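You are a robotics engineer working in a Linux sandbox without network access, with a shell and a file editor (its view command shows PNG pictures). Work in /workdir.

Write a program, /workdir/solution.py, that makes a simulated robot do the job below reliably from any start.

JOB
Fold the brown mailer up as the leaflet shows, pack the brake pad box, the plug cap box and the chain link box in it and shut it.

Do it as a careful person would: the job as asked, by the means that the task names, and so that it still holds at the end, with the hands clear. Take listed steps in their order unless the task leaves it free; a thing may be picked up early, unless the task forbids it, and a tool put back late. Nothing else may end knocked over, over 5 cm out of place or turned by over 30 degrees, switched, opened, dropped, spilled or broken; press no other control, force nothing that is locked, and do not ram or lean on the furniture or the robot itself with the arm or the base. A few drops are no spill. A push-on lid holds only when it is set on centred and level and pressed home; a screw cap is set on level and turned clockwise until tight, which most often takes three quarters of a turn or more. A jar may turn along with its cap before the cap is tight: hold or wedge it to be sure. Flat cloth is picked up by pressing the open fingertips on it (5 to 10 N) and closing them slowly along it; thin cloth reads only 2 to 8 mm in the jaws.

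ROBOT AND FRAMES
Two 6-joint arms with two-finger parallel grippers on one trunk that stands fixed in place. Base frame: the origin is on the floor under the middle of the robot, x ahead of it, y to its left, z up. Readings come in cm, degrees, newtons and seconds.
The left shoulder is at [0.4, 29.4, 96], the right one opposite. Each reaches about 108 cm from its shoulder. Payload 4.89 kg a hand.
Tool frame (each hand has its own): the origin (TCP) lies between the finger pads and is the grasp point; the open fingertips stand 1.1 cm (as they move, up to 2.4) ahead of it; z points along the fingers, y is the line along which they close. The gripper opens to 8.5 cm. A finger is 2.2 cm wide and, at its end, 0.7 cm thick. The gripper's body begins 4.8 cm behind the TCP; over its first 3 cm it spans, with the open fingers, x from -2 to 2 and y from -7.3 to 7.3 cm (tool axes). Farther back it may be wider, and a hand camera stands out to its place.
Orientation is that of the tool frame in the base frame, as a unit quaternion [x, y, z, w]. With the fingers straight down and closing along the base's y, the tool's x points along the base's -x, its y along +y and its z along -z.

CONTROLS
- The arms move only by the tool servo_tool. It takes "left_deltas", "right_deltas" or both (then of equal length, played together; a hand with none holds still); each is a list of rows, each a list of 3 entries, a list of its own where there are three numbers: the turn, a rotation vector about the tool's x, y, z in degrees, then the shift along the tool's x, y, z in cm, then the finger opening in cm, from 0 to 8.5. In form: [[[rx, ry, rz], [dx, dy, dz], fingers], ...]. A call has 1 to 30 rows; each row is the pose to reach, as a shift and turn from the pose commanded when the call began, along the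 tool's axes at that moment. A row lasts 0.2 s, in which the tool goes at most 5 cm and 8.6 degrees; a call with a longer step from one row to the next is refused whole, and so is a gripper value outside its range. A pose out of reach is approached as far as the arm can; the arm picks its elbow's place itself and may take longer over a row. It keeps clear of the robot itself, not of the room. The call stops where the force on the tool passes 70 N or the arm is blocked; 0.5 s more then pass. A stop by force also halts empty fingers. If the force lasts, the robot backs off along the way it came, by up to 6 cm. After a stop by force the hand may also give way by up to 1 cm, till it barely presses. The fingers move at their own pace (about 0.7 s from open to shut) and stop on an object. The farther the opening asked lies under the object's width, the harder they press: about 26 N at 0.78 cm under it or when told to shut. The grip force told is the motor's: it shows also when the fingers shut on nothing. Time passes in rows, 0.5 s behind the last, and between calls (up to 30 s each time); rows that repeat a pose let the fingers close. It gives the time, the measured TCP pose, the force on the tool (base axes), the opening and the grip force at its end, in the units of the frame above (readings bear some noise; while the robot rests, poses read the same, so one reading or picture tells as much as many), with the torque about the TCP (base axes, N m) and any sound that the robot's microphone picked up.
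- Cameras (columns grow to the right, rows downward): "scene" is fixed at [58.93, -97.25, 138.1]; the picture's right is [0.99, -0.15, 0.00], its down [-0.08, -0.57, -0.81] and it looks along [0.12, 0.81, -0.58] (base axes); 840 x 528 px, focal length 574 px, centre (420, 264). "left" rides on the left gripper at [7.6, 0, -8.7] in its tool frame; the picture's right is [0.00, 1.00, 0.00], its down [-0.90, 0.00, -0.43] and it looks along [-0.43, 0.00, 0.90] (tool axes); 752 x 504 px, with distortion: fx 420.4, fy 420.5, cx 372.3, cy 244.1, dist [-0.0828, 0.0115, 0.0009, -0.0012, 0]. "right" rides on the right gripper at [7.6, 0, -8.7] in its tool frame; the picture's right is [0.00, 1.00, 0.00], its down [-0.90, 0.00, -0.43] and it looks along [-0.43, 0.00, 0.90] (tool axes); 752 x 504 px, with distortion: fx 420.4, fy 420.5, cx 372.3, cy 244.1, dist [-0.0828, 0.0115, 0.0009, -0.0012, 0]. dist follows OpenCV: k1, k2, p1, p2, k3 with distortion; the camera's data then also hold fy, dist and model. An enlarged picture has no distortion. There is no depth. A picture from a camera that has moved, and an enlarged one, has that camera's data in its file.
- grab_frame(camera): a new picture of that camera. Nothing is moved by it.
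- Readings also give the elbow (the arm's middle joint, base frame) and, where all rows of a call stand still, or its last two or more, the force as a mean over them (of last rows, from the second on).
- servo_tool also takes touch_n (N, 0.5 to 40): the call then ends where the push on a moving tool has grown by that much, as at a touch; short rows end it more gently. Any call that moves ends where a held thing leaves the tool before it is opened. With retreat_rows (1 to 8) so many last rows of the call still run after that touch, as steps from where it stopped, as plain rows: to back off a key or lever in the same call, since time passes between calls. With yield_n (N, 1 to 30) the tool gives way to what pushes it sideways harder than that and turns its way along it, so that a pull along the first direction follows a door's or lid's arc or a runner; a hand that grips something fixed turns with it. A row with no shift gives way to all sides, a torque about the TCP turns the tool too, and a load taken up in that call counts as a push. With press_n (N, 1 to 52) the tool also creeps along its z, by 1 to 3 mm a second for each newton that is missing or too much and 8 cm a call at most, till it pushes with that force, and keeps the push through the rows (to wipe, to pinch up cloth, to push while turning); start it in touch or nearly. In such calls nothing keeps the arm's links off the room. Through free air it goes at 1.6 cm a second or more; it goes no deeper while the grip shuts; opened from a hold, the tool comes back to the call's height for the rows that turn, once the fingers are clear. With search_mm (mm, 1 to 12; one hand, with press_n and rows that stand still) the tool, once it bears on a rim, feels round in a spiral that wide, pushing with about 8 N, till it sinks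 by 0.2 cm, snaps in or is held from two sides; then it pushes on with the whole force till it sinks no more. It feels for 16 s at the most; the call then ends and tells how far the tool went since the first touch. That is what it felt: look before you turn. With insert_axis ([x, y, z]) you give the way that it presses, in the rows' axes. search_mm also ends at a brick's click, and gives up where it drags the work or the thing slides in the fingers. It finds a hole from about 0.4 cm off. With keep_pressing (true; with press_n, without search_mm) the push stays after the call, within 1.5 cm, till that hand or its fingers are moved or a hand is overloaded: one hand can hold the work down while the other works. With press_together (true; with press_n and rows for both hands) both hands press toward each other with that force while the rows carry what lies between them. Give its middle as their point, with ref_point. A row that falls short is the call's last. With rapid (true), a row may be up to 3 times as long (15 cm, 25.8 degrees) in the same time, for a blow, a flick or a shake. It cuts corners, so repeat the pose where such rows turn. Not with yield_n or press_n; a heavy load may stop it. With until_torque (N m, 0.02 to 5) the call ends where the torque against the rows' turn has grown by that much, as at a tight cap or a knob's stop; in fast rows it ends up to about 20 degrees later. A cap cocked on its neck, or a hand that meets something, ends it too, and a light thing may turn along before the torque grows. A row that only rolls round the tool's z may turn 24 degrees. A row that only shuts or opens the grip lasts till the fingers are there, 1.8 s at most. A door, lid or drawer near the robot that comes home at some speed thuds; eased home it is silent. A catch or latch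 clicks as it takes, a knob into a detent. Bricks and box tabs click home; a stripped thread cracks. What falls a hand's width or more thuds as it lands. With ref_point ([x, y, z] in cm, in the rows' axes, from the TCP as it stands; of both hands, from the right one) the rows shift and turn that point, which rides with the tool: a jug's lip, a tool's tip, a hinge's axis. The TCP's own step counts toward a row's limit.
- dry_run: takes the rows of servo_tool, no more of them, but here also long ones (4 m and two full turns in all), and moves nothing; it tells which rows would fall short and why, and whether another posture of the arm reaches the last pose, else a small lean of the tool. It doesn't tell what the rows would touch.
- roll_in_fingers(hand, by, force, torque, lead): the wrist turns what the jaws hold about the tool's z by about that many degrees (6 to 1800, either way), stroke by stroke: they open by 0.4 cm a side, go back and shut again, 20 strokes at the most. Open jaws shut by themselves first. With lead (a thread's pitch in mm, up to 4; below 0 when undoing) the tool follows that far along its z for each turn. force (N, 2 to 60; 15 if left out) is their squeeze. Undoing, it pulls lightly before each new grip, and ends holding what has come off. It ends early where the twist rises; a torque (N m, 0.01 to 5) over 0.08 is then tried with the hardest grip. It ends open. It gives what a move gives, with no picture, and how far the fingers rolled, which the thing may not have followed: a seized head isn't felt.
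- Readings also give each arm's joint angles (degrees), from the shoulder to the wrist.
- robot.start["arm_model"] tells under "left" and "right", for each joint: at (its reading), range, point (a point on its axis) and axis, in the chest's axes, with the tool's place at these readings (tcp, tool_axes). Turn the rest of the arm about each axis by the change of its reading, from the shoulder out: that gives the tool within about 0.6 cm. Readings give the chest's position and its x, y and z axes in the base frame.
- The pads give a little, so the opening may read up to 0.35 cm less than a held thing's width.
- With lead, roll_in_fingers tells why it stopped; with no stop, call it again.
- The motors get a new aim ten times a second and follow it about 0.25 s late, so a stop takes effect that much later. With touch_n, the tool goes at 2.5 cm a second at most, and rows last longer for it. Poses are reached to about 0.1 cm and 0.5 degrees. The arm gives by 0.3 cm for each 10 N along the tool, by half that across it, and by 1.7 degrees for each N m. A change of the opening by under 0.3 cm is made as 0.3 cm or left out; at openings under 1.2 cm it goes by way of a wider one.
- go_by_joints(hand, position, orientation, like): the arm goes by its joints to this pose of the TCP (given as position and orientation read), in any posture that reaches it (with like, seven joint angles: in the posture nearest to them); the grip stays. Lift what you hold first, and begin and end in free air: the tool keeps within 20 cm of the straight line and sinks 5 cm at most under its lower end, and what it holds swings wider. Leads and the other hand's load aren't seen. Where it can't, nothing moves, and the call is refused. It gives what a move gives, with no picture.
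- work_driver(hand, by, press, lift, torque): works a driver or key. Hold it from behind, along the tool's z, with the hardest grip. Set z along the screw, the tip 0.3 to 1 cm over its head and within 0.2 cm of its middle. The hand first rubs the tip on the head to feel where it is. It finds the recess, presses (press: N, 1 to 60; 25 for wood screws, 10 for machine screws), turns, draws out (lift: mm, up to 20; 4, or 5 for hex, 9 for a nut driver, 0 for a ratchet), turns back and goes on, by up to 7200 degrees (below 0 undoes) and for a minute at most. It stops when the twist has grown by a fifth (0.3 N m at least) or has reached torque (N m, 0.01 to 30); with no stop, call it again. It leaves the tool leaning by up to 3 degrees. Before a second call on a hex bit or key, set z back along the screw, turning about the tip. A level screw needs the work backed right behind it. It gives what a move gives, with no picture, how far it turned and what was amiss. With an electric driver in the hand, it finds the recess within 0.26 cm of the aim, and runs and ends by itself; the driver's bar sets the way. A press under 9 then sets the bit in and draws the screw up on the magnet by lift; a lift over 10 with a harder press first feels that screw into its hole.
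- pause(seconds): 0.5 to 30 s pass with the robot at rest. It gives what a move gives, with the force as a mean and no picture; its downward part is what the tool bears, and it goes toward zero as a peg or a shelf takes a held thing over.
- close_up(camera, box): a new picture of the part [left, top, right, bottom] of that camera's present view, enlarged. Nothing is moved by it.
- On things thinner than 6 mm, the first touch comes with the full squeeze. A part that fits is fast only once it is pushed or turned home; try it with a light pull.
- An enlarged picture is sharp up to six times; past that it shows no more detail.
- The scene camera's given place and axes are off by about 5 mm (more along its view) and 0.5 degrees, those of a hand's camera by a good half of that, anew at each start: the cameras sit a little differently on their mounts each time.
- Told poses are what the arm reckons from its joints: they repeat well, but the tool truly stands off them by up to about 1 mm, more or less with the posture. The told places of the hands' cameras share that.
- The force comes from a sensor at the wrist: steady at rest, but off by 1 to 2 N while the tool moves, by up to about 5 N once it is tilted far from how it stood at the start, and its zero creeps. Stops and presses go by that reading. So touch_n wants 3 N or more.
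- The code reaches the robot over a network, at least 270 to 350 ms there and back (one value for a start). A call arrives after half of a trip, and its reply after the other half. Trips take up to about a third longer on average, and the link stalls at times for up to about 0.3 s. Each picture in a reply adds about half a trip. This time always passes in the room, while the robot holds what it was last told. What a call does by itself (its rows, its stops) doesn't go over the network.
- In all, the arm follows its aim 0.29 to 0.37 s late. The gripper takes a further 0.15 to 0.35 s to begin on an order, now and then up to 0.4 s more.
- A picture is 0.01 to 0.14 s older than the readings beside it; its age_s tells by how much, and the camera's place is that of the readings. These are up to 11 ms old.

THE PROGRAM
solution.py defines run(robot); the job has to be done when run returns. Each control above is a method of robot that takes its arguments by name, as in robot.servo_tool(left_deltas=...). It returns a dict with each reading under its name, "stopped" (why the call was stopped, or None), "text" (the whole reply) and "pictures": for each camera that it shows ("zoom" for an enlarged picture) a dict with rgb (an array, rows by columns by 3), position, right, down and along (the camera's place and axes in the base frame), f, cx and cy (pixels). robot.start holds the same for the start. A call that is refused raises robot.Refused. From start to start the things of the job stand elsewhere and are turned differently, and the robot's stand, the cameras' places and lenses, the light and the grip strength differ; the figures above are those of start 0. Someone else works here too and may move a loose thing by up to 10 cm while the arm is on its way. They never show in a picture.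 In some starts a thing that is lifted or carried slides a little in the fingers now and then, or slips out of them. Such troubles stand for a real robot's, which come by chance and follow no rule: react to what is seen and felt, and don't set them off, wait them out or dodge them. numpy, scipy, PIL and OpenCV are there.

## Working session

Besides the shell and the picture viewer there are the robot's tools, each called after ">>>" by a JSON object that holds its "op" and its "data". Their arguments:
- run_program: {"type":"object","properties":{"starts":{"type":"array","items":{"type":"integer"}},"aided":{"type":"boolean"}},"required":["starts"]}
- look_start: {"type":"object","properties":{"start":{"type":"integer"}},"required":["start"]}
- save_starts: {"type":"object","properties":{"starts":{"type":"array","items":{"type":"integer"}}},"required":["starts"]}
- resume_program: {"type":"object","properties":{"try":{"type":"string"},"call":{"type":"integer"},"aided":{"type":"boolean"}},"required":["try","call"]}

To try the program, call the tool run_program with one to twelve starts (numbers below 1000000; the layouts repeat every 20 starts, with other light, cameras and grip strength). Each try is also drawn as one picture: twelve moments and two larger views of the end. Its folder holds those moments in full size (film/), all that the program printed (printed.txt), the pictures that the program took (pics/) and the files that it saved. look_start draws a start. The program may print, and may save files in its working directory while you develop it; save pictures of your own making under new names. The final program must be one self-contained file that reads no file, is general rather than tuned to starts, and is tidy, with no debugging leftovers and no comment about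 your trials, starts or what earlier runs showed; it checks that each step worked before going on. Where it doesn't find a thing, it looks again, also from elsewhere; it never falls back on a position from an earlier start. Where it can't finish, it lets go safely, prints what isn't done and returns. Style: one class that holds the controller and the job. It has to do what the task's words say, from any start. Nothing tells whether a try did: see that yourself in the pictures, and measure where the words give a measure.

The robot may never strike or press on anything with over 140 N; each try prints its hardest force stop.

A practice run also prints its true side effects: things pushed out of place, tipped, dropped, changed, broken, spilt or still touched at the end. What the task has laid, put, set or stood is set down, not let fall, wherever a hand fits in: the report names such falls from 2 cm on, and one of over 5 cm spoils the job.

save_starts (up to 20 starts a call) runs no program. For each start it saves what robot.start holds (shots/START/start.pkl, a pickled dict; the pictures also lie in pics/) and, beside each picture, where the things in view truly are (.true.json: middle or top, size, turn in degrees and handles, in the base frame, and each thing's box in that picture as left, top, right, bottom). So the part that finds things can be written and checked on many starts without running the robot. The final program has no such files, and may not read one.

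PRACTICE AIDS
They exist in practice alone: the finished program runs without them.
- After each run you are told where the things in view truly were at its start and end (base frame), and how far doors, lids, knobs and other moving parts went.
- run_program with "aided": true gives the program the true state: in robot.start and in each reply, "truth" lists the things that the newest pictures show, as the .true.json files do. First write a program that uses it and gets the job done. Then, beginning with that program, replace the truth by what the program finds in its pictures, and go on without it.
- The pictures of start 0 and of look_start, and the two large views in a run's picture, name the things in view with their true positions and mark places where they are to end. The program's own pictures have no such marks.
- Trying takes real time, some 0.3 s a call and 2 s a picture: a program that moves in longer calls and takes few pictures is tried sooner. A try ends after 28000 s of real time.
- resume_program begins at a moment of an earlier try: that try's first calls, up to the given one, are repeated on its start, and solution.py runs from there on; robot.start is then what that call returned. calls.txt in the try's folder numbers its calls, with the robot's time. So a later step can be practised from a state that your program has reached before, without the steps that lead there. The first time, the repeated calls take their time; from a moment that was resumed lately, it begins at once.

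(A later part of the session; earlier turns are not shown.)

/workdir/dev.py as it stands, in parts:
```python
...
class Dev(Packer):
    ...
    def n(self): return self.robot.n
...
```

>>> {"op": "run_program", "data": {"starts": [9], "aided": true}}

```text
start 9: the program ran to its end; ended at 18 s after 7 calls; force stops 0; side effects: parts mailer is still touched; parts mailer front is still touched; picture: runs/012_start9/film.png
truly, at the start (base frame, cm): brown mailer middle [72.3, -11.1, 74.1], turned -89.0 degrees; brake pad box middle [83.0, 23.7, 74.8], turned 144.0 degrees; brown mailer inside top [72.7, -11.1, 74.3], turned -89.0 degrees; plug cap box middle [98.9, -36.7, 74.8], turned 36.0 degrees; chain link box middle [69.7, -45.1, 74.8], turned 106.0 degrees; brown mailer left inner wall middle [72.2, 8.7, 74.1], turned to 0.0 degrees (shut 90.0, open 0.0); brown mailer left wall top middle [72.2, 5.1, 74.1], turned to 0.0 degrees (shut 90.0, open 0.0); brown mailer left front ear middle [63.5, 0.4, 74.1], turned to -0.0 degrees (shut 90.0, open 0.0); brown mailer left outer wall middle [72.2, 1.5, 74.1], turned to -0.0 degrees (shut 90.0, open 0.0); brown mailer left back ear middle [81.0, 0.5, 74.1], turned to 0.0 degrees (shut 90.0, open 0.0); brown mailer front wall middle [63.5, -11.1, 74.1], turned to -0.0 degrees (shut 90.0, open 0.0); brown mailer right inner wall middle [72.5, -30.8, 74.1], turned to 0.0 degrees (shut 90.0, open 0.0); brown mailer right wall top middle [72.5, -27.2, 74.1], turned to 0.0 degrees (shut 90.0, open 0.0); brown mailer left lid wing middle [89.9, -0.3, 74.1], turned to 0.0 degrees (shut 90.0, open 0.0); brown mailer back wall middle [81.3, -11.0, 74.1], turned to -0.0 degrees (shut 90.0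, open 0.0); brown mailer right front ear middle [63.7, -22.6, 74.1], turned to -0.0 degrees (shut 90.0, open 0.0)
truly, at the end (base frame, cm): brown mailer middle [70.7, -9.5, 74.1], turned -84.0 degrees; brake pad box middle [83.0, 23.7, 74.8], turned 144.0 degrees; brown mailer inside top [71.1, -9.5, 74.3], turned -84.0 degrees; plug cap box middle [98.9, -36.7, 74.8], turned 36.0 degrees; brown mailer front wall middle [61.9, -10.5, 74.1], turned to -0.0 degrees (shut 90.0, open 0.0); brown mailer right front ear middle [63.3, -21.9, 74.2], turned to 0.0 degrees (shut 90.0, open 0.0); brown mailer right outer wall middle [72.1, -22.1, 74.2], turned to 0.0 degrees (shut 90.0, open 0.0); brown mailer back wall middle [79.6, -8.5, 74.1], turned to 0.0 degrees (shut 90.0, open 0.0); brown mailer left front ear middle [60.7, 0.9, 74.2], turned to 0.0 degrees (shut 90.0, open 0.0); brown mailer left outer wall middle [69.3, 3.0, 74.1], turned to 0.0 degrees (shut 90.0, open 0.0); brown mailer right wall top middle [72.5, -25.6, 74.2], turned to -0.0 degrees (shut 90.0, open 0.0); brown mailer right back ear middle [80.7, -20.0, 74.2], turned to 0.0 degrees (shut 90.0, open 0.0); brown mailer left back ear middle [78.2, 2.9, 74.2], turned to 0.0 degrees (shut 90.0, open 0.0); brown mailer left wall top middle [68.9, 6.6, 74.2], turned to -0.0 degrees (shut 90.0, open 0.0); brown mailer right inner wall middle [72.9, -29.1, 74.2], turned to -0.0 degrees (shut 90.0, open 0.0); brown mailer lid middle [88.3, -7.6, 74.2], turned to 0.0 degrees (shut 90.0, open 0.0)
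truly, parts that move: brown mailer left inner wall turns from 90 (shut) to 0 (open) degrees: 0 at the start, 0 to 0 on the way, 0 at the end; brown mailer left wall top turns from 90 (shut) to 0 (open) degrees: 0 at the start, 0 to 0 on the way, -0 at the end; brown mailer left front ear turns from 90 (shut) to 0 (open) degrees: -0 at the start, -0 to -0 on the way, 0 at the end; brown mailer left outer wall turns from 90 (shut) to 0 (open) degrees: -0 at the start, -0 to -0 on the way, 0 at the end; brown mailer left back ear turns from 90 (shut) to 0 (open) degrees: 0 at the start, 0 to 0 on the way, 0 at the end; brown mailer front wall turns from 90 (shut) to 0 (open) degrees: -0 at the start, -0 to -0 on the way, -0 at the end; brown mailer right inner wall turns from 90 (shut) to 0 (open) degrees: 0 at the start, 0 to 0 on the way, -0 at the end; brown mailer right wall top turns from 90 (shut) to 0 (open) degrees: 0 at the start, 0 to 0 on the way, -0 at the end
  [cheat] #2  pose [ 72.3 -11.1 -89. ] tilt 0
hold #4 | l tip[-53.34 -13.25  31.04] e[-0.   -0.08  0.1 ] F[ 1. -0.  0.] g8.52 | r tip[2.47 2.03 0.28] e[0. 0. 0.] F[ 1.7 -2.6  8.1] g8.55
drag #6 | l tip[-7.07 55.   31.03] e[-0.07  0.    0.09] F[ 0.  -0.7  0.2] g8.52 | r tip[2.73 1.97 0.2 ] e[0. 0. 0.] F[ 2.5 -1.9  7.6] g8.64
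  [cheat] #7  pose [ 70.7   -9.5  -83.52] tilt 0 off [5.5 3.5] -83.5
```

```bash
cd /workdir && ls && cat core.py && cat dev.py && cat mk.sh && cat tl.py && cat sheet.py
```

```text
__pycache__
core.py
dev.py
lib.py
lib0.py
mk.sh
pics
runs
sheet.py
shots
solution.py
start0
tl.py
tmp
import cv2
import numpy as np
from scipy.spatial.transform import Rotation

HANDS = ("left", "right")
X, Y, Z = np.eye(3)


def unit(v):
    v = np.asarray(v, float)
    return v / np.linalg.norm(v)


def turn(axis, degrees):
    return Rotation.from_rotvec(unit(axis) * np.radians(degrees)).as_matrix()


def cos(degrees):
    return np.cos(np.radians(degrees))


def sin(degrees):
    return np.sin(np.radians(degrees))


def wrap(degrees, period=360.0):
    return (degrees + period / 2) % period - period / 2


def lean(towards, degrees):
    """Direction from the fingertips to the wrist, so many degrees off the vertical."""
    return unit(towards) * sin(degrees) + Z * cos(degrees)


def tool(back, camera):
    """Tool axes with the wrist along `back` and the hand camera on the side `camera`."""
    z = -unit(back)
    x = unit(np.asarray(camera, float) - z * np.dot(camera, z))
    return np.column_stack([x, np.cross(z, x), z])


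def tip_ahead(opening):
    """How far the fingertips stand ahead of the TCP."""
    return np.sqrt(5.715 ** 2 - (opening / 2 - 0.54) ** 2) - 3.29


def tip_extent(R, direction, opening=0.0):
    """How far the fingers' ends stand out from the middle of the tips in that direction."""
    x, y, z = R.T @ direction
    half = opening / 2
    return 1.1 * abs(x) + max((half + 0.65) * abs(y), (half + 1.25) * abs(y) - 0.7 * z)


class Packer:
    def __init__(self, robot):
        self.robot = robot
        self.state = robot.start
        self.aim = {h: self.pose(h) for h in HANDS}
        self.grip = {h: float(np.clip(round(self.state[h + "_opening"], 1), 0, 8.5)) for h in HANDS}
        self.table_z = 74.0
        self.edge = None
        self.origin = self.axes = None

    # ---- controller
    def pose(self, hand):
        return (np.array(self.state[hand + "_position"], float),
                Rotation.from_quat(self.state[hand + "_orientation"]).as_matrix())

    def force(self, hand):
        return np.array(self.state[hand + "_wrist_force"], float)

    def call(self, control, **arguments):
        self.state = getattr(self.robot, control)(**arguments)
        return self.state

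    def move(self, paths, speed=20.0, spin=40.0, **options):
        """Play {hand: [(tcp, axes, opening), ...]}; tells whether it was stopped."""
        rows = {h: [] for h in paths}
        last = {h: (*self.aim[h], self.grip[h]) for h in paths}
        for i in range(max(map(len, paths.values()))):
            legs, count = {}, 1
            for h, path in paths.items():
                p0, R0, g0 = last[h]
                p, R, g = path[min(i, len(path) - 1)]
                last[h] = (p, R, g0 if g is None else g)
                rotation = Rotation.from_matrix(R0.T @ R).as_rotvec()
                legs[h] = (p0, R0, p - p0, rotation, last[h][2])
                seconds = max(np.linalg.norm(p - p0) / speed, np.degrees(np.linalg.norm(rotation)) / spin)
                count = max(count, int(np.ceil(seconds / 0.2 - 1e-6)))
            for h, (p0, R0, shift, rotation, g) in legs.items():
                rows[h] += [(p0 + shift * k, R0 @ Rotation.from_rotvec(rotation * k).as_matrix(), g)
                            for k in np.arange(1, count + 1) / count]
        for first in range(0, len(rows[h]), 30):
            deltas = {}
            for h in rows:
                p0, R0 = self.aim[h]
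                deltas[h + "_deltas"] = [
                    [Rotation.from_matrix(R0.T @ R).as_rotvec(degrees=True).tolist(),
                     (R0.T @ (p - p0)).tolist(), float(g)] for p, R, g in rows[h][first:first + 30]]
            stopped = self.call("servo_tool", **deltas, **options)["stopped"]
            for h in rows:
                p, R, self.grip[h] = rows[h][first:first + 30][-1]
                self.aim[h] = self.pose(h) if stopped or "press_n" in options else (p, R)
            if stopped:
                return True
        return False

    def shift(self, hand, by, opening=None, **options):
        p, R = self.aim[hand]
        return self.move({hand: [(p + by, R, opening)]}, **options)

    def settle(self, hand):
        """In free air the measured pose is the commanded one."""
        self.aim[hand] = self.pose(hand)

    def rest_pose(self, hand):
        side = 1 if hand == "left" else -1
        return np.array([self.edge - 4, side * 42.0, self.table_z + 32]), tool(Z, -X), None

    def rest(self, *hands):
        paths = {}
        for h in hands:
            p, R = self.aim[h]
            high = np.array([p[0], p[1], max(p[2], self.table_z + 26)])
            paths[h] = [(high, R, None), self.rest_pose(h)]
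        self.move(paths)

    def approach(self, hand, path, **options):
        """Go from above to the start of the path, and along it."""
        p, R, g = path[0]
        high = np.array([p[0], p[1], max(p[2], self.table_z + 26)])
        p0, R0 = self.aim[hand]
        lift = np.array([p0[0], p0[1], max(p0[2], high[2])])
        return self.move({hand: [(lift, R0, None), (high, R, g)] + path}, **options)

    # ---- mailer frame
    def place(self, x, y, yaw):
        self.origin, self.yaw, self.axes = np.array([x, y, self.table_z]), yaw, turn(Z, yaw)

    def at(self, tip, R, opening=0.0):
        """The pose with the middle of the fingertips at `tip`, given in the mailer's frame."""
        return (self.origin + self.axes @ (np.asarray(tip, float) - R[:, 2] * tip_ahead(opening)),
                self.axes @ R, opening)

    def hold(self, hand, spot, R, opening=0.0, force=25.0, height=0.3):
        """Press the card down on the table at `spot` and keep pressing."""
        x, y, _ = R.T @ -Z
        lowest = R @ [1.1 * np.sign(round(x, 2)), 0, 0]
        tip = np.array([*spot, height]) - lowest
        self.approach(hand, [self.at(tip - R[:, 2] * 9, R, opening), self.at(tip - R[:, 2] * 0.6, R, opening)])
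        self.press(hand, force)

    def press(self, hand, force, rows=8):
        p, R = self.aim[hand]
        self.move({hand: [(p, R, None)] * rows}, press_n=force, keep_pressing=True,
                  insert_axis=(R.T @ -Z).tolist())

    def release(self, hand):
        self.shift(hand, Z * 2.5, speed=5)
        self.settle(hand)
        self.shift(hand, -self.aim[hand][1][:, 2] * 8)

    def drag(self, hand, x, y, yaw, force=8.0):
        """Slide the pressed mailer to that place."""
        self.press(hand, force, rows=4)
        p, R = self.aim[hand]
        local = self.axes.T @ (p - self.origin)
        goal = np.array([x, y, self.table_z])
        change = wrap(yaw - self.yaw)
        steps = int(max(abs(change) / 5, np.linalg.norm(goal - self.origin) / 1.5)) + 1
        path = []
        for k in np.arange(1, steps + 1) / steps:
            swing = turn(Z, change * k)
            path.append((self.origin + (goal - self.origin) * k + swing @ self.axes @ local, swing @ R, None))
        self.move({hand: path}, press_n=force)
        self.place(x, y, yaw)

    def fold_path(self, hinge, flat, rise, keys, step=6.0):
        """Fingertip poses that push a flap round its crease.

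        keys: rows of (angle, radius, offset, back, camera), blended in between."""
        angles = [k[0] for k in keys]
        path = []
        for a in np.linspace(angles[0], angles[-1], int(abs(angles[-1] - angles[0]) / step) + 2):
            radius, offset, back, camera = (
                np.array([np.interp(a, angles, v) for v in np.array([k[i] for k in keys], float).reshape(len(keys), -1).T])
                for i in (1, 2, 3, 4))
            R = tool(back, camera)
            along, normal = flat * cos(a) + rise * sin(a), rise * cos(a) - flat * sin(a)
            tip = hinge + offset + along * radius - normal * (0.15 + tip_extent(R, normal))
            path.append(self.at(tip, R))
        return path

np.set_printoptions(precision=2, suppress=True, linewidth=200)
SHORT = {'front wall':'F','back wall':'B','lid':'Lid','tuck flap':'Tuck'}
for s_,n_ in (('left','l'),('right','r')):
    for a_,b_ in (('front ear','FE'),('back ear','BE'),('outer wall','O'),('wall top','T'),('inner wall','I'),('lid wing','W')):
        SHORT[s_+' '+a_]=n_+b_
class Dev(Packer):
    def truth(self, cams=('scene',)):
        T={}
        for cam in cams:
            r=self.robot.grab_frame(camera=cam)
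            if cam=='scene': self.scene_=r['pictures']['scene']
            for t in r['truth']: T[t['name'].replace('brown mailer ','')]=t
        self.T=T; return T
    def true_pose(self,T):
        t=T['brown mailer']; a=t['yaw']
        if 'left outer wall' in T and 'right outer wall' in T:
            v=np.array(T['right outer wall']['pivot'])-T['left outer wall']['pivot']; a=np.degrees(np.arctan2(v[1],v[0]))
        return t['centre'][0],t['centre'][1],a
    def cheat(self,cams=('scene',)):
        T=self.truth(cams); p=self.true_pose(T); self.report('cheat',T); self.place(*p)
    def report(self,tag,T):
        s=' '.join(f"{SHORT[n]}={t['now']:.0f}" for n,t in sorted(T.items()) if 'now' in t and abs(t['now'])>1.5)
        d=''
        if 'brown mailer' in T:
            p=self.true_pose(T); d=f"pose {np.array(p)} tilt {T['brown mailer']['tilt']}"
            if self.origin is not None: d+=f" off {(self.axes.T@(np.array([p[0],p[1],74])-self.origin))[:2]} {wrap(p[2]-self.yaw):.1f}"
        print(f'  [{tag}] #{self.n}',s,d)
    def ang(self,tag='',cams=('scene',)): self.report(tag,self.truth(cams))
    def show(self,tag,*hs):
        A=self.axes if self.axes is not None else np.eye(3)
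        print(tag,f'#{self.n}',*[f"| {h[0]} tip{A.T@(self.pose(h)[0]+self.pose(h)[1][:,2]*tip_ahead(min(8.5,self.state[h+'_opening']))-self.origin)} e{A.T@(self.pose(h)[0]-self.aim[h][0])} F{(A.T@self.force(h)).round(1)} g{self.state[h+'_opening']}" for h in hs or HANDS])
    def call(self,control,**a):
        r=super().call(control,**a)
        for l in r['text'].split('\n'):
            if ':' not in l or not any(l.startswith(k) for k in ('left','right','time_s','chest')):
                if 'as was asked' not in l and l.strip() and 'press_n' not in a: print('   >>',self.n,l[:170])
        return r
    def zoom(self,p,half=70):
        P=self.scene_ if hasattr(self,'scene_') else self.robot.grab_frame(camera='scene')['pictures']['scene']; self.scene_=P
        d=self.origin+self.axes@np.array(p,float)-P['position']; u=P['cx']+P['f']*(d@P['right'])/(d@P['along']); v=P['cy']+P['f']*(d@P['down'])/(d@P['along'])
        u=np.clip(u,half*1.6,840-half*1.6); v=np.clip(v,half,528-half)
        r=self.robot.close_up(camera='scene',box=[int(u-half*1.59),int(v-half),int(u+half*1.59),int(v+half)])
        self.report('zoom',{t['name'].replace('brown mailer ',''):t for t in r['truth']})
    @property
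    def n(self): return self.robot.n
class Counted:
    def __init__(s,r,n=0): s.r=r; s.n=n; s.start=r.start; s.Refused=r.Refused
    def __getattr__(s,k):
        f=getattr(s.r,k)
        def g(**a):
            s.n+=1; return f(**a)
        return g
#!/bin/bash
cat core.py dev.py - > solution.py; python3 -m py_compile solution.py
import numpy as np, cv2, json, pickle, glob
def loadpic(f):
    c=json.load(open(f.replace('.png','.json'))); c={k:(np.array(v) if isinstance(v,list) else v) for k,v in c.items()}
    c['rgb']=cv2.imread(f)[:,:,::-1].copy(); return c
def project(c,P):
    d=np.asarray(P,float)-c['position']; z=d@c['along']; z=np.where(z>1e-3,z,1e-3); x=d@c['right']/z; y=d@c['down']/z
    if c.get('dist') is not None:
        k1,k2,p1,p2,k3=c['dist']; r2=np.minimum(x*x+y*y,3); f=1+k1*r2+k2*r2*r2+k3*r2**3
        x,y=x*f+2*p1*x*y+p2*(r2+2*x*x), y*f+p1*(r2+2*y*y)+2*p2*x*y
    return np.stack([c['cx']+c['f']*x,c['cy']+c.get('fy',c['f'])*y],-1)
def ortho(c,o,yaw,z,xr,yr,s):
    X,Y=np.meshgrid(np.arange(xr[0],xr[1],1/s),np.arange(yr[1],yr[0],-1/s))
    a=np.radians(yaw); P=np.stack([o[0]+X*np.cos(a)-Y*np.sin(a),o[1]+X*np.sin(a)+Y*np.cos(a),X*0+z],-1)
    uv=project(c,P).astype(np.float32)
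    return cv2.remap(c['rgb'],uv[...,0],uv[...,1],cv2.INTER_CUBIC)
def grid(im,xr,yr,s,step=2):
    im=im.copy(); ov=im.copy()
    for x in range(int(np.ceil(xr[0])),int(xr[1])+1):
        if x%step==0:
            u=int(round((x-xr[0])*s)); cv2.line(ov,(u,0),(u,im.shape[0]),(255,255,255),1); cv2.putText(im,str(x),(u+2,12),0,0.4,(255,255,0),1)
    for y in range(int(np.ceil(yr[0])),int(yr[1])+1):
        if y%step==0:
            v=int(round((yr[1]-y)*s)); cv2.line(ov,(0,v),(im.shape[1],v),(255,255,255),1); cv2.putText(im,str(y),(2,v-2),0,0.4,(255,255,0),1)
    return cv2.addWeighted(im,0.75,ov,0.25,0)
def save(f,im): cv2.imwrite(f,im[:,:,::-1])
import sys,glob,cv2,numpy as np,os
run=sorted(glob.glob('runs/*'))[-1] if sys.argv[1]=='-' else sorted(glob.glob('runs/'+sys.argv[1]+'*'))[-1]
pat=sys.argv[2] if len(sys.argv)>2 else 'zoom'
fs=[f for f in sorted(glob.glob(run+'/pics/*.png')) if any(p in os.path.basename(f) for p in pat.split(','))]
if len(sys.argv)>3: fs=eval('fs['+sys.argv[3]+']')
n=len(fs); cols=1 if n==1 else 2 if n<=4 else 3 if n<=9 else 4
w={1:840,2:640,3:500,4:400}[cols]; h=int(w*0.64)
ims=[]
for f in fs:
    im=cv2.resize(cv2.imread(f),(w,h),interpolation=cv2.INTER_AREA)
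    im=(255*(im/255.)**0.7).astype(np.uint8)
    cv2.putText(im,os.path.basename(f)[:-4],(3,14),0,0.45,(0,255,255),1); ims.append(im)
while len(ims)%cols: ims.append(ims[0]*0)
cv2.imwrite('tmp/s.png',np.vstack([np.hstack(ims[i:i+cols]) for i in range(0,len(ims),cols)])); print(run,n)
```

View /workdir/start0/pics/000_scene.png

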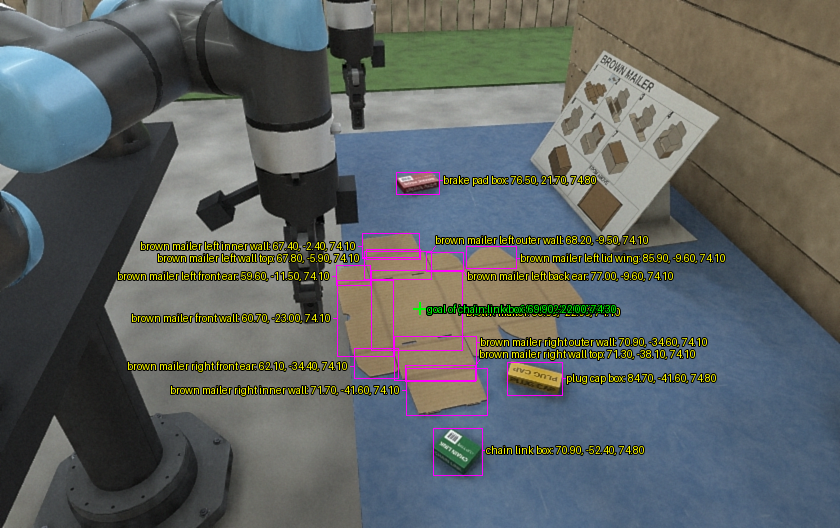

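```bash
cd /workdir && python3 -c "
import json
t=json.load(open('shots/9/pics/000_scene.true.json'))
for x in (t if isinstance(t,list) else t['things']): print(x)
" ; ls runs; ls runs/012_start9; cat runs/012_start9/printed.txt | tail -20; tail -30 solution.py; ls pics tmp
```

```text
{'name': 'brown mailer', 'centre': [72.3, -11.1, 74.1], 'size': [18.6, 11.3, 0.3], 'yaw': -89.0, 'tilt': 0, 'foot_top_z': [74.0, 74.3], 'box': [447, 253, 526, 343]}
{'name': 'brake pad box', 'centre': [83.0, 23.7, 74.8], 'size': [8.8, 5.2, 1.7], 'yaw': 144.0, 'tilt': 0, 'foot_top_z': [74.0, 75.7], 'box': [338, 418, 403, 489]}
{'name': 'brown mailer inside', 'top': [72.7, -11.1, 74.3], 'size': [14.2, 8.6], 'yaw': -89.0}
{'name': 'plug cap box', 'centre': [98.9, -36.7, 74.8], 'size': [7.6, 2.8, 1.7], 'yaw': 36.0, 'tilt': 0, 'foot_top_z': [74.0, 75.7], 'box': [374, 169, 411, 190]}
{'name': 'chain link box', 'centre': [69.7, -45.1, 74.8], 'size': [5.0, 4.0, 1.6], 'yaw': 106.0, 'tilt': 0, 'foot_top_z': [74.0, 75.6], 'box': [522, 170, 544, 190]}
{'name': 'brown mailer left inner wall', 'centre': [72.2, 8.7, 74.1], 'handles': [[72.2, 11.1, 74.1]], 'moves': 'turns', 'axis': [1.0, 0.01, 0.0], 'pivot': [72.2, 5.5, 74.1], 'now': 0.0, 'shut_open': [90.0, 0.0], 'box': [430, 362, 503, 411]}
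{'name': 'brown mailer left wall top', 'centre': [72.2, 5.1, 74.1], 'moves': 'turns', 'axis': [1.0, 0.01, 0.0], 'pivot': [72.2, 4.8, 74.1], 'now': 0.0, 'shut_open': [90.0, 0.0], 'box': [438, 359, 504, 377]}
{'name': 'brown mailer left front ear', 'centre': [63.5, 0.4, 74.1], 'handles': [[63.9, 2.3, 74.1]], 'moves': 'turns', 'axis': [1.0, 0.01, 0.0], 'pivot': [63.3, -2.1, 74.1], 'now': -0.0, 'shut_open': [90.0, 0.0], 'box': [510, 341, 548, 373]}
{'name': 'brown mailer left outer wall', 'centre': [72.2, 1.5, 74.1], 'moves': 'turns', 'axis': [1.0, 0.01, 0.0], 'pivot': [72.3, -1.7, 74.1], 'now': -0.0, 'shut_open': [90.0, 0.0], 'box': [437, 328, 512, 375]}
{'name': 'brown mailer left back ear', 'centre': [81.0, 0.5, 74.1], 'handles': [[80.6, 2.5, 74.1]], 'moves': 'turns', 'axis': [1.0, 0.01, 0.0], 'pivot': [81.2, -2.0, 74.1], 'now': 0.0, 'shut_open': [90.0, 0.0], 'box': [409, 318, 445, 350]}
{'name': 'brown mailer front wall', 'centre': [63.5, -11.1, 74.1], 'moves': 'turns', 'axis': [-0.01, 1.0, 0.0], 'pivot': [66.7, -11.1, 74.1], 'now': -0.0, 'shut_open': [90.0, 0.0], 'box': [512, 267, 553, 346]}
{'name': 'brown mailer right inner wall', 'centre': [72.5, -30.8, 74.1], 'handles': [[72.5, -33.2, 74.1]], 'moves': 'turns', 'axis': [-1.0, -0.01, 0.0], 'pivot': [72.5, -27.6, 74.1], 'now': 0.0, 'shut_open': [90.0, 0.0], 'box': [479, 208, 535, 236]}
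{'name': 'brown mailer right wall top', 'centre': [72.5, -27.2, 74.1], 'moves': 'turns', 'axis': [-1.0, -0.01, 0.0], 'pivot': [72.5, -26.9, 74.1], 'now': 0.0, 'shut_open': [90.0, 0.0], 'box': [478, 228, 519, 238]}
{'name': 'brown mailer left lid wing', 'centre': [89.9, -0.3, 74.1], 'handles': [[91.0, 2.1, 74.1]], 'moves': 'turns', 'axis': [1.0, 0.01, 0.0], 'pivot': [89.8, -2.7, 74.1], 'now': 0.0, 'shut_open': [90.0, 0.0], 'box': [357, 303, 411, 334]}
{'name': 'brown mailer back wall', 'centre': [81.3, -11.0, 74.1], 'moves': 'turns', 'axis': [0.01, -1.0, 0.0], 'pivot': [78.0, -11.0, 74.1], 'now': -0.0, 'shut_open': [90.0, 0.0], 'box': [411, 247, 469, 327]}
{'name': 'brown mailer right front ear', 'centre': [63.7, -22.6, 74.1], 'handles': [[64.1, -24.6, 74.1]], 'moves': 'turns', 'axis': [-1.0, -0.01, 0.0], 'pivot': [63.4, -20.1, 74.1], 'now': -0.0, 'shut_open': [90.0, 0.0]}
002_start3
003_start3
004_start9
005_start3
006_start3
007_start15
008_start15
009_start9
010_start9
011_start9
012_start9
calls.txt
film
film.png
pics
printed.txt
solution.py
  [cheat] #2  pose [ 72.3 -11.1 -89. ] tilt 0
hold #4 | l tip[-53.34 -13.25  31.04] e[-0.   -0.08  0.1 ] F[ 1. -0.  0.] g8.52 | r tip[2.47 2.03 0.28] e[0. 0. 0.] F[ 1.7 -2.6  8.1] g8.55
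drag #6 | l tip[-7.07 55.   31.03] e[-0.07  0.    0.09] F[ 0.  -0.7  0.2] g8.52 | r tip[2.73 1.97 0.2 ] e[0. 0. 0.] F[ 2.5 -1.9  7.6] g8.64
  [cheat] #7  pose [ 70.7   -9.5  -83.52] tilt 0 off [5.5 3.5] -83.5
    def show(self,tag,*hs):
        A=self.axes if self.axes is not None else np.eye(3)
        print(tag,f'#{self.n}',*[f"| {h[0]} tip{A.T@(self.pose(h)[0]+self.pose(h)[1][:,2]*tip_ahead(min(8.5,self.state[h+'_opening']))-self.origin)} e{A.T@(self.pose(h)[0]-self.aim[h][0])} F{(A.T@self.force(h)).round(1)} g{self.state[h+'_opening']}" for h in hs or HANDS])
    def call(self,control,**a):
        r=super().call(control,**a)
        for l in r['text'].split('\n'):
            if ':' not in l or not any(l.startswith(k) for k in ('left','right','time_s','chest')):
                if 'as was asked' not in l and l.strip() and 'press_n' not in a: print('   >>',self.n,l[:170])
        return r
    def zoom(self,p,half=70):
        P=self.scene_ if hasattr(self,'scene_') else self.robot.grab_frame(camera='scene')['pictures']['scene']; self.scene_=P
        d=self.origin+self.axes@np.array(p,float)-P['position']; u=P['cx']+P['f']*(d@P['right'])/(d@P['along']); v=P['cy']+P['f']*(d@P['down'])/(d@P['along'])
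        u=np.clip(u,half*1.6,840-half*1.6); v=np.clip(v,half,528-half)
        r=self.robot.close_up(camera='scene',box=[int(u-half*1.59),int(v-half),int(u+half*1.59),int(v+half)])
        self.report('zoom',{t['name'].replace('brown mailer ',''):t for t in r['truth']})
    @property
    def n(self): return self.robot.n
class Counted:
    def __init__(s,r,n=0): s.r=r; s.n=n; s.start=r.start; s.Refused=r.Refused
    def __getattr__(s,k):
        f=getattr(s.r,k)
        def g(**a):
            s.n+=1; return f(**a)
        return g
def run(robot):
    c=Dev(Counted(robot)); c.edge=62.2
    c.rest('left','right'); c.cheat()
    c.hold('left',[2,3],tool(Z,Y),8.5,force=8) if False else None
    c.hold('right',[2.5,2],tool(Z,-Y),8.5,force=8); c.show('hold')
    c.drag('right',c.edge+3,-13,0); c.show('drag'); c.cheat()
pics:

tmp:
leaf.png
m0.png
m1.png
o.png
s.png
```

View /workdir/tmp/leaf.png

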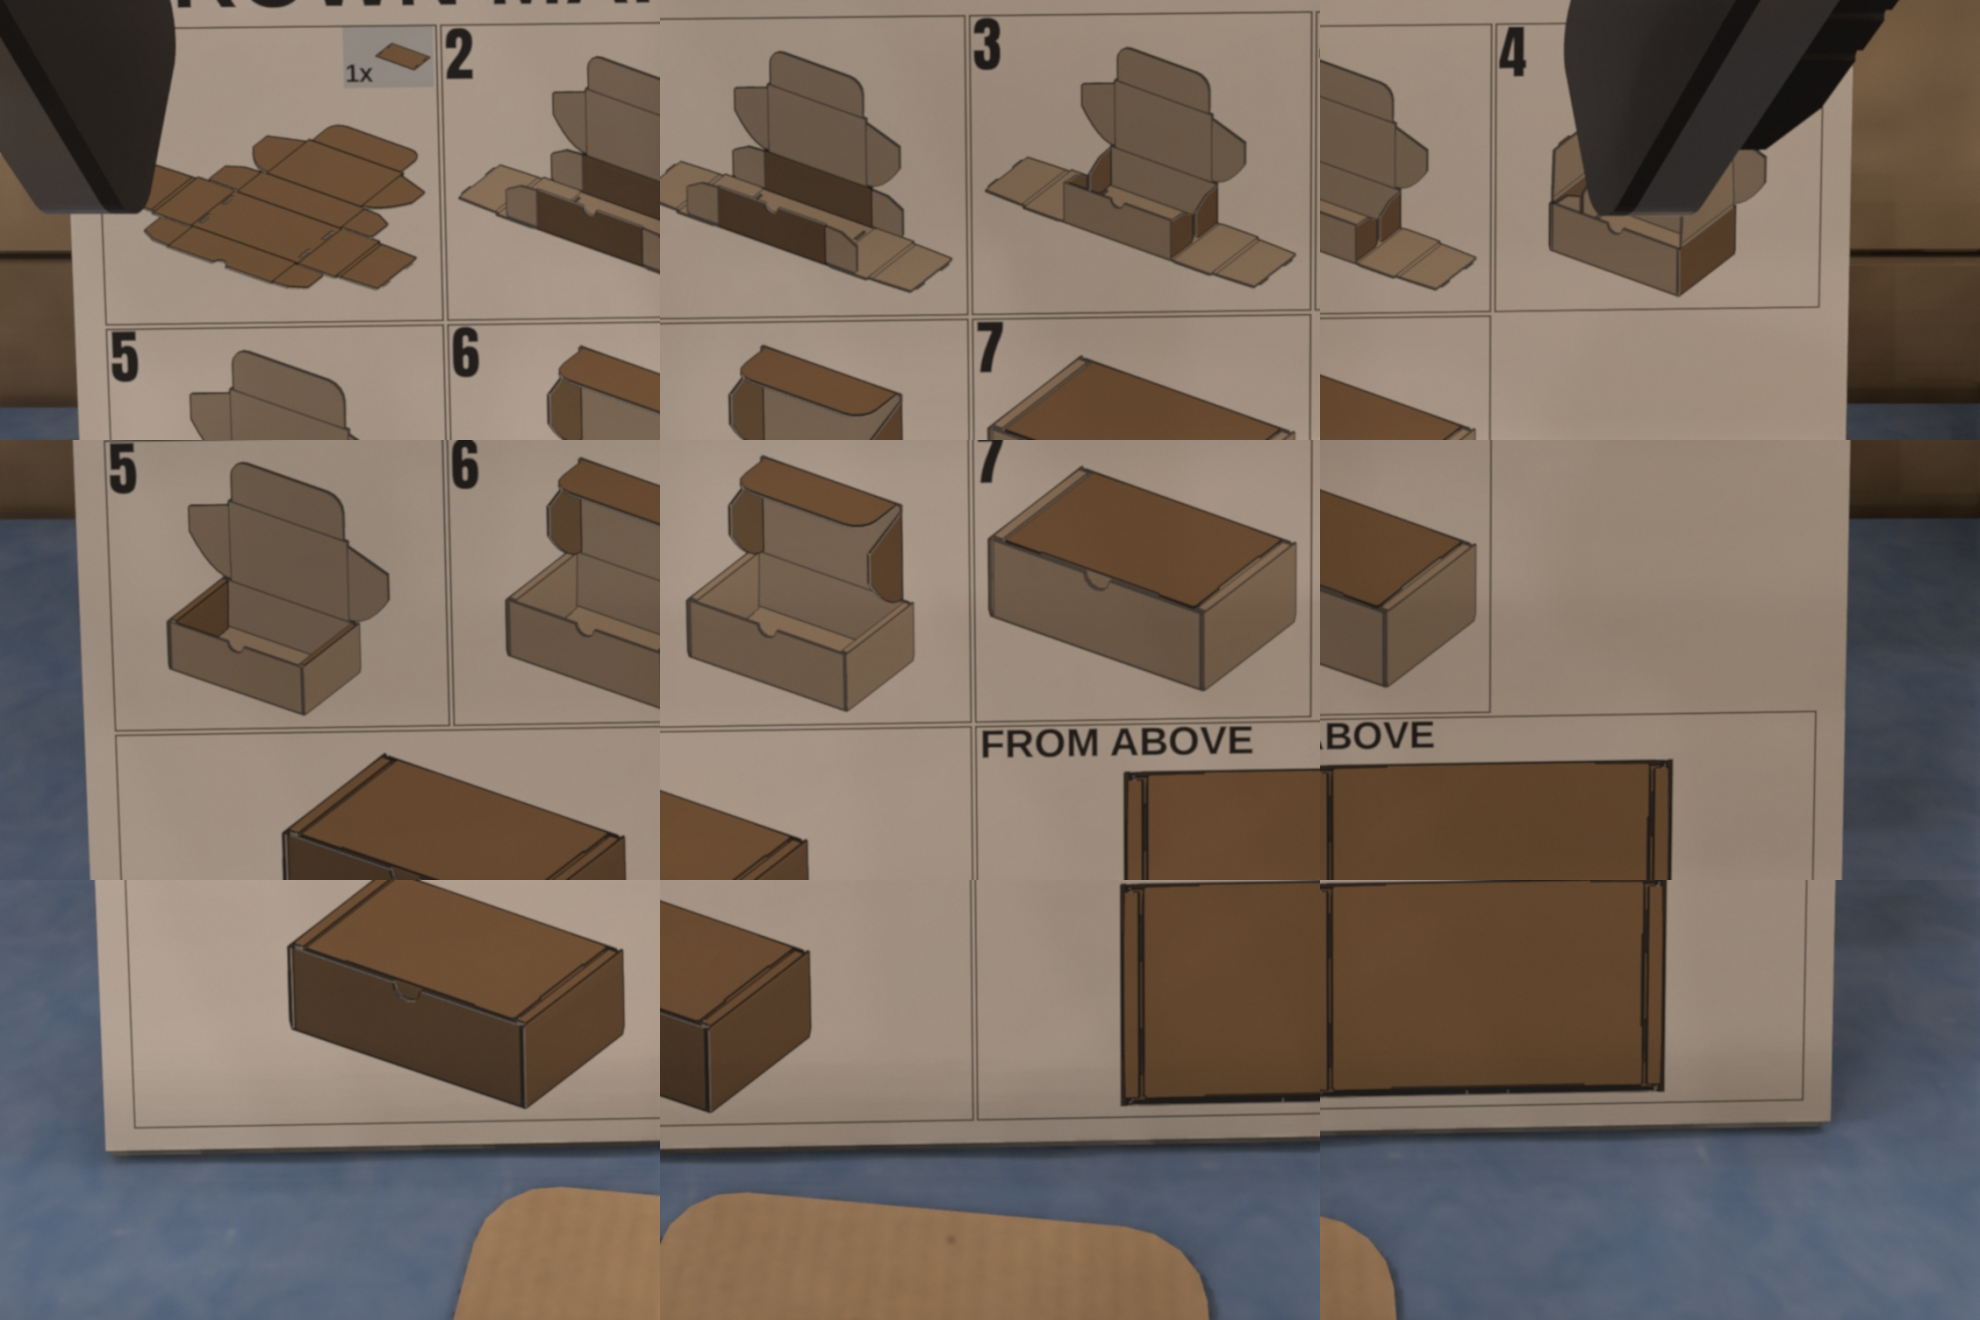

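```bash
cd /workdir && python3 -c "
import json,pickle,glob
import numpy as np
for s in range(20):
    T={}
    for f in glob.glob(f'shots/{s}/pics/*.true.json'):
        t=json.load(open(f))
        for x in (t if isinstance(t,list) else t['things']): T[x['name']]=x
    st=pickle.load(open(f'shots/{s}/start.pkl','rb'))
    g=lambda n: (T[n]['centre'][:2],T[n]['yaw']) if n in T else None
    print(s,g('brown mailer'),g('brake pad box'),g('plug cap box'),g('chain link box'),[n for n in T if not n.startswith('brown') and 'box' not in n[-3:]], st['left_position'],st['right_position'])
"
```

```text
0 ([69.5, -22.0], -84.0) ([76.5, 21.7], -166.0) ([84.7, -41.6], 152.0) ([70.9, -52.4], 132.0) [] [62.62, 2.05, 99.99] [55.05, -47.85, 100.31]
1 ([71.9, 2.9], -75.0) ([75.5, 36.8], 22.0) ([90.6, -15.3], 104.0) ([66.3, -41.6], 131.0) [] [67.7, 33.1, 97.87] [65.26, -37.47, 104.21]
2 ([72.8, -5.0], -79.0) ([84.8, 25.2], -146.0) ([67.4, -26.5], 16.0) ([78.5, -34.9], 121.0) [] [68.2, 23.17, 99.47] [67.44, -33.22, 97.27]
3 ([74.2, -2.4], -96.0) ([87.7, 17.4], 177.0) ([69.0, -43.1], 94.0) ([88.5, -26.1], 97.0) [] [57.69, 17.08, 105.82] [60.98, -33.99, 107.47]
4 ([80.2, -3.6], 9.0) ([78.7, 40.6], -93.0) ([77.3, -34.6], -133.0) ([65.3, -19.5], 131.0) [] [58.24, 24.58, 102.39] [52.13, -20.57, 105.7]
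5 ([75.9, -15.3], -102.0) ([67.9, 19.9], 34.0) ([62.0, -38.7], -77.0) ([83.0, -47.6], 168.0) [] [55.87, 4.45, 103.16] [52.22, -48.28, 108.22]
6 ([78.3, -1.8], -51.0) ([76.2, 30.8], -10.0) ([72.0, -24.6], 1.0) ([87.7, -30.7], -102.0) [] [54.42, 13.54, 105.49] [66.29, -33.29, 104.36]
7 ([76.2, -3.5], -55.0) ([93.7, 36.3], 123.0) ([72.7, -27.9], 140.0) ([101.1, -21.9], -175.0) [] [64.27, 20.84, 102.47] [56.92, -26.49, 106.89]
8 ([78.9, -4.2], -49.0) ([75.5, 31.3], 15.0) ([81.9, -29.2], 93.0) ([91.9, -34.6], 154.0) [] [54.33, 13.79, 98.75] [68.53, -42.62, 104.87]
9 ([72.3, -11.1], -89.0) ([83.0, 23.7], 144.0) ([98.9, -36.7], 36.0) ([69.7, -45.1], 106.0) [] [62.55, 13.17, 100.78] [62.77, -50.36, 104.46]
10 ([73.4, -7.2], -109.0) ([85.8, 28.5], 21.0) ([77.4, -32.8], -32.0) ([86.6, -28.6], 155.0) [] [61.02, 20.99, 99.14] [68.73, -32.8, 105.7]
11 ([80.5, 16.2], -172.0) ([80.5, 36.4], 16.0) ([64.8, -14.5], -91.0) ([90.0, -25.4], -92.0) [] [65.85, 39.73, 97.48] [67.05, -17.6, 98.98]
12 ([75.5, 3.9], -70.0) ([71.3, 46.9], 102.0) ([77.9, -25.6], 86.0) ([70.6, -17.8], -137.0) [] [59.66, 24.53, 105.18] [66.69, -20.77, 102.4]
13 ([75.4, -5.5], -106.0) ([70.0, 30.5], -88.0) ([97.9, -25.9], 173.0) ([74.1, -37.6], -121.0) [] [53.64, 16.33, 107.09] [53.54, -29.11, 97.6]
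14 ([74.4, -1.9], -53.0) ([69.3, 32.4], 121.0) ([93.4, -28.3], -41.0) ([73.7, -36.7], 24.0) [] [53.2, 17.59, 101.18] [66.17, -32.51, 101.49]
15 ([77.0, -9.4], -69.0) ([77.4, 28.2], -102.0) ([63.3, -29.0], 37.0) ([78.4, -40.0], -162.0) [] [54.73, 12.21, 108.14] [66.74, -41.54, 99.02]
16 ([78.3, -2.2], -51.0) ([76.3, 34.8], 18.0) ([70.2, -29.6], -105.0) ([83.7, -26.8], -109.0) [] [56.51, 21.66, 101.53] [60.78, -37.76, 102.1]
17 ([74.2, 6.2], -106.0) ([72.2, 40.3], 125.0) ([87.8, -26.8], -161.0) ([78.8, -17.7], -21.0) [] [60.33, 28.83, 100.97] [53.94, -15.21, 101.63]
18 ([87.6, 7.6], 75.0) ([78.0, 35.9], -62.0) ([70.9, -28.6], -46.0) ([69.2, -19.4], 155.0) [] [62.63, 33.89, 100.86] [67.52, -24.51, 98.21]
19 ([80.7, -18.6], -3.0) ([69.8, 32.7], 65.0) ([82.6, -38.0], -59.0) ([69.3, -38.8], 93.0) [] [54.56, 12.84, 103.9] [63.27, -43.42, 99.75]
```

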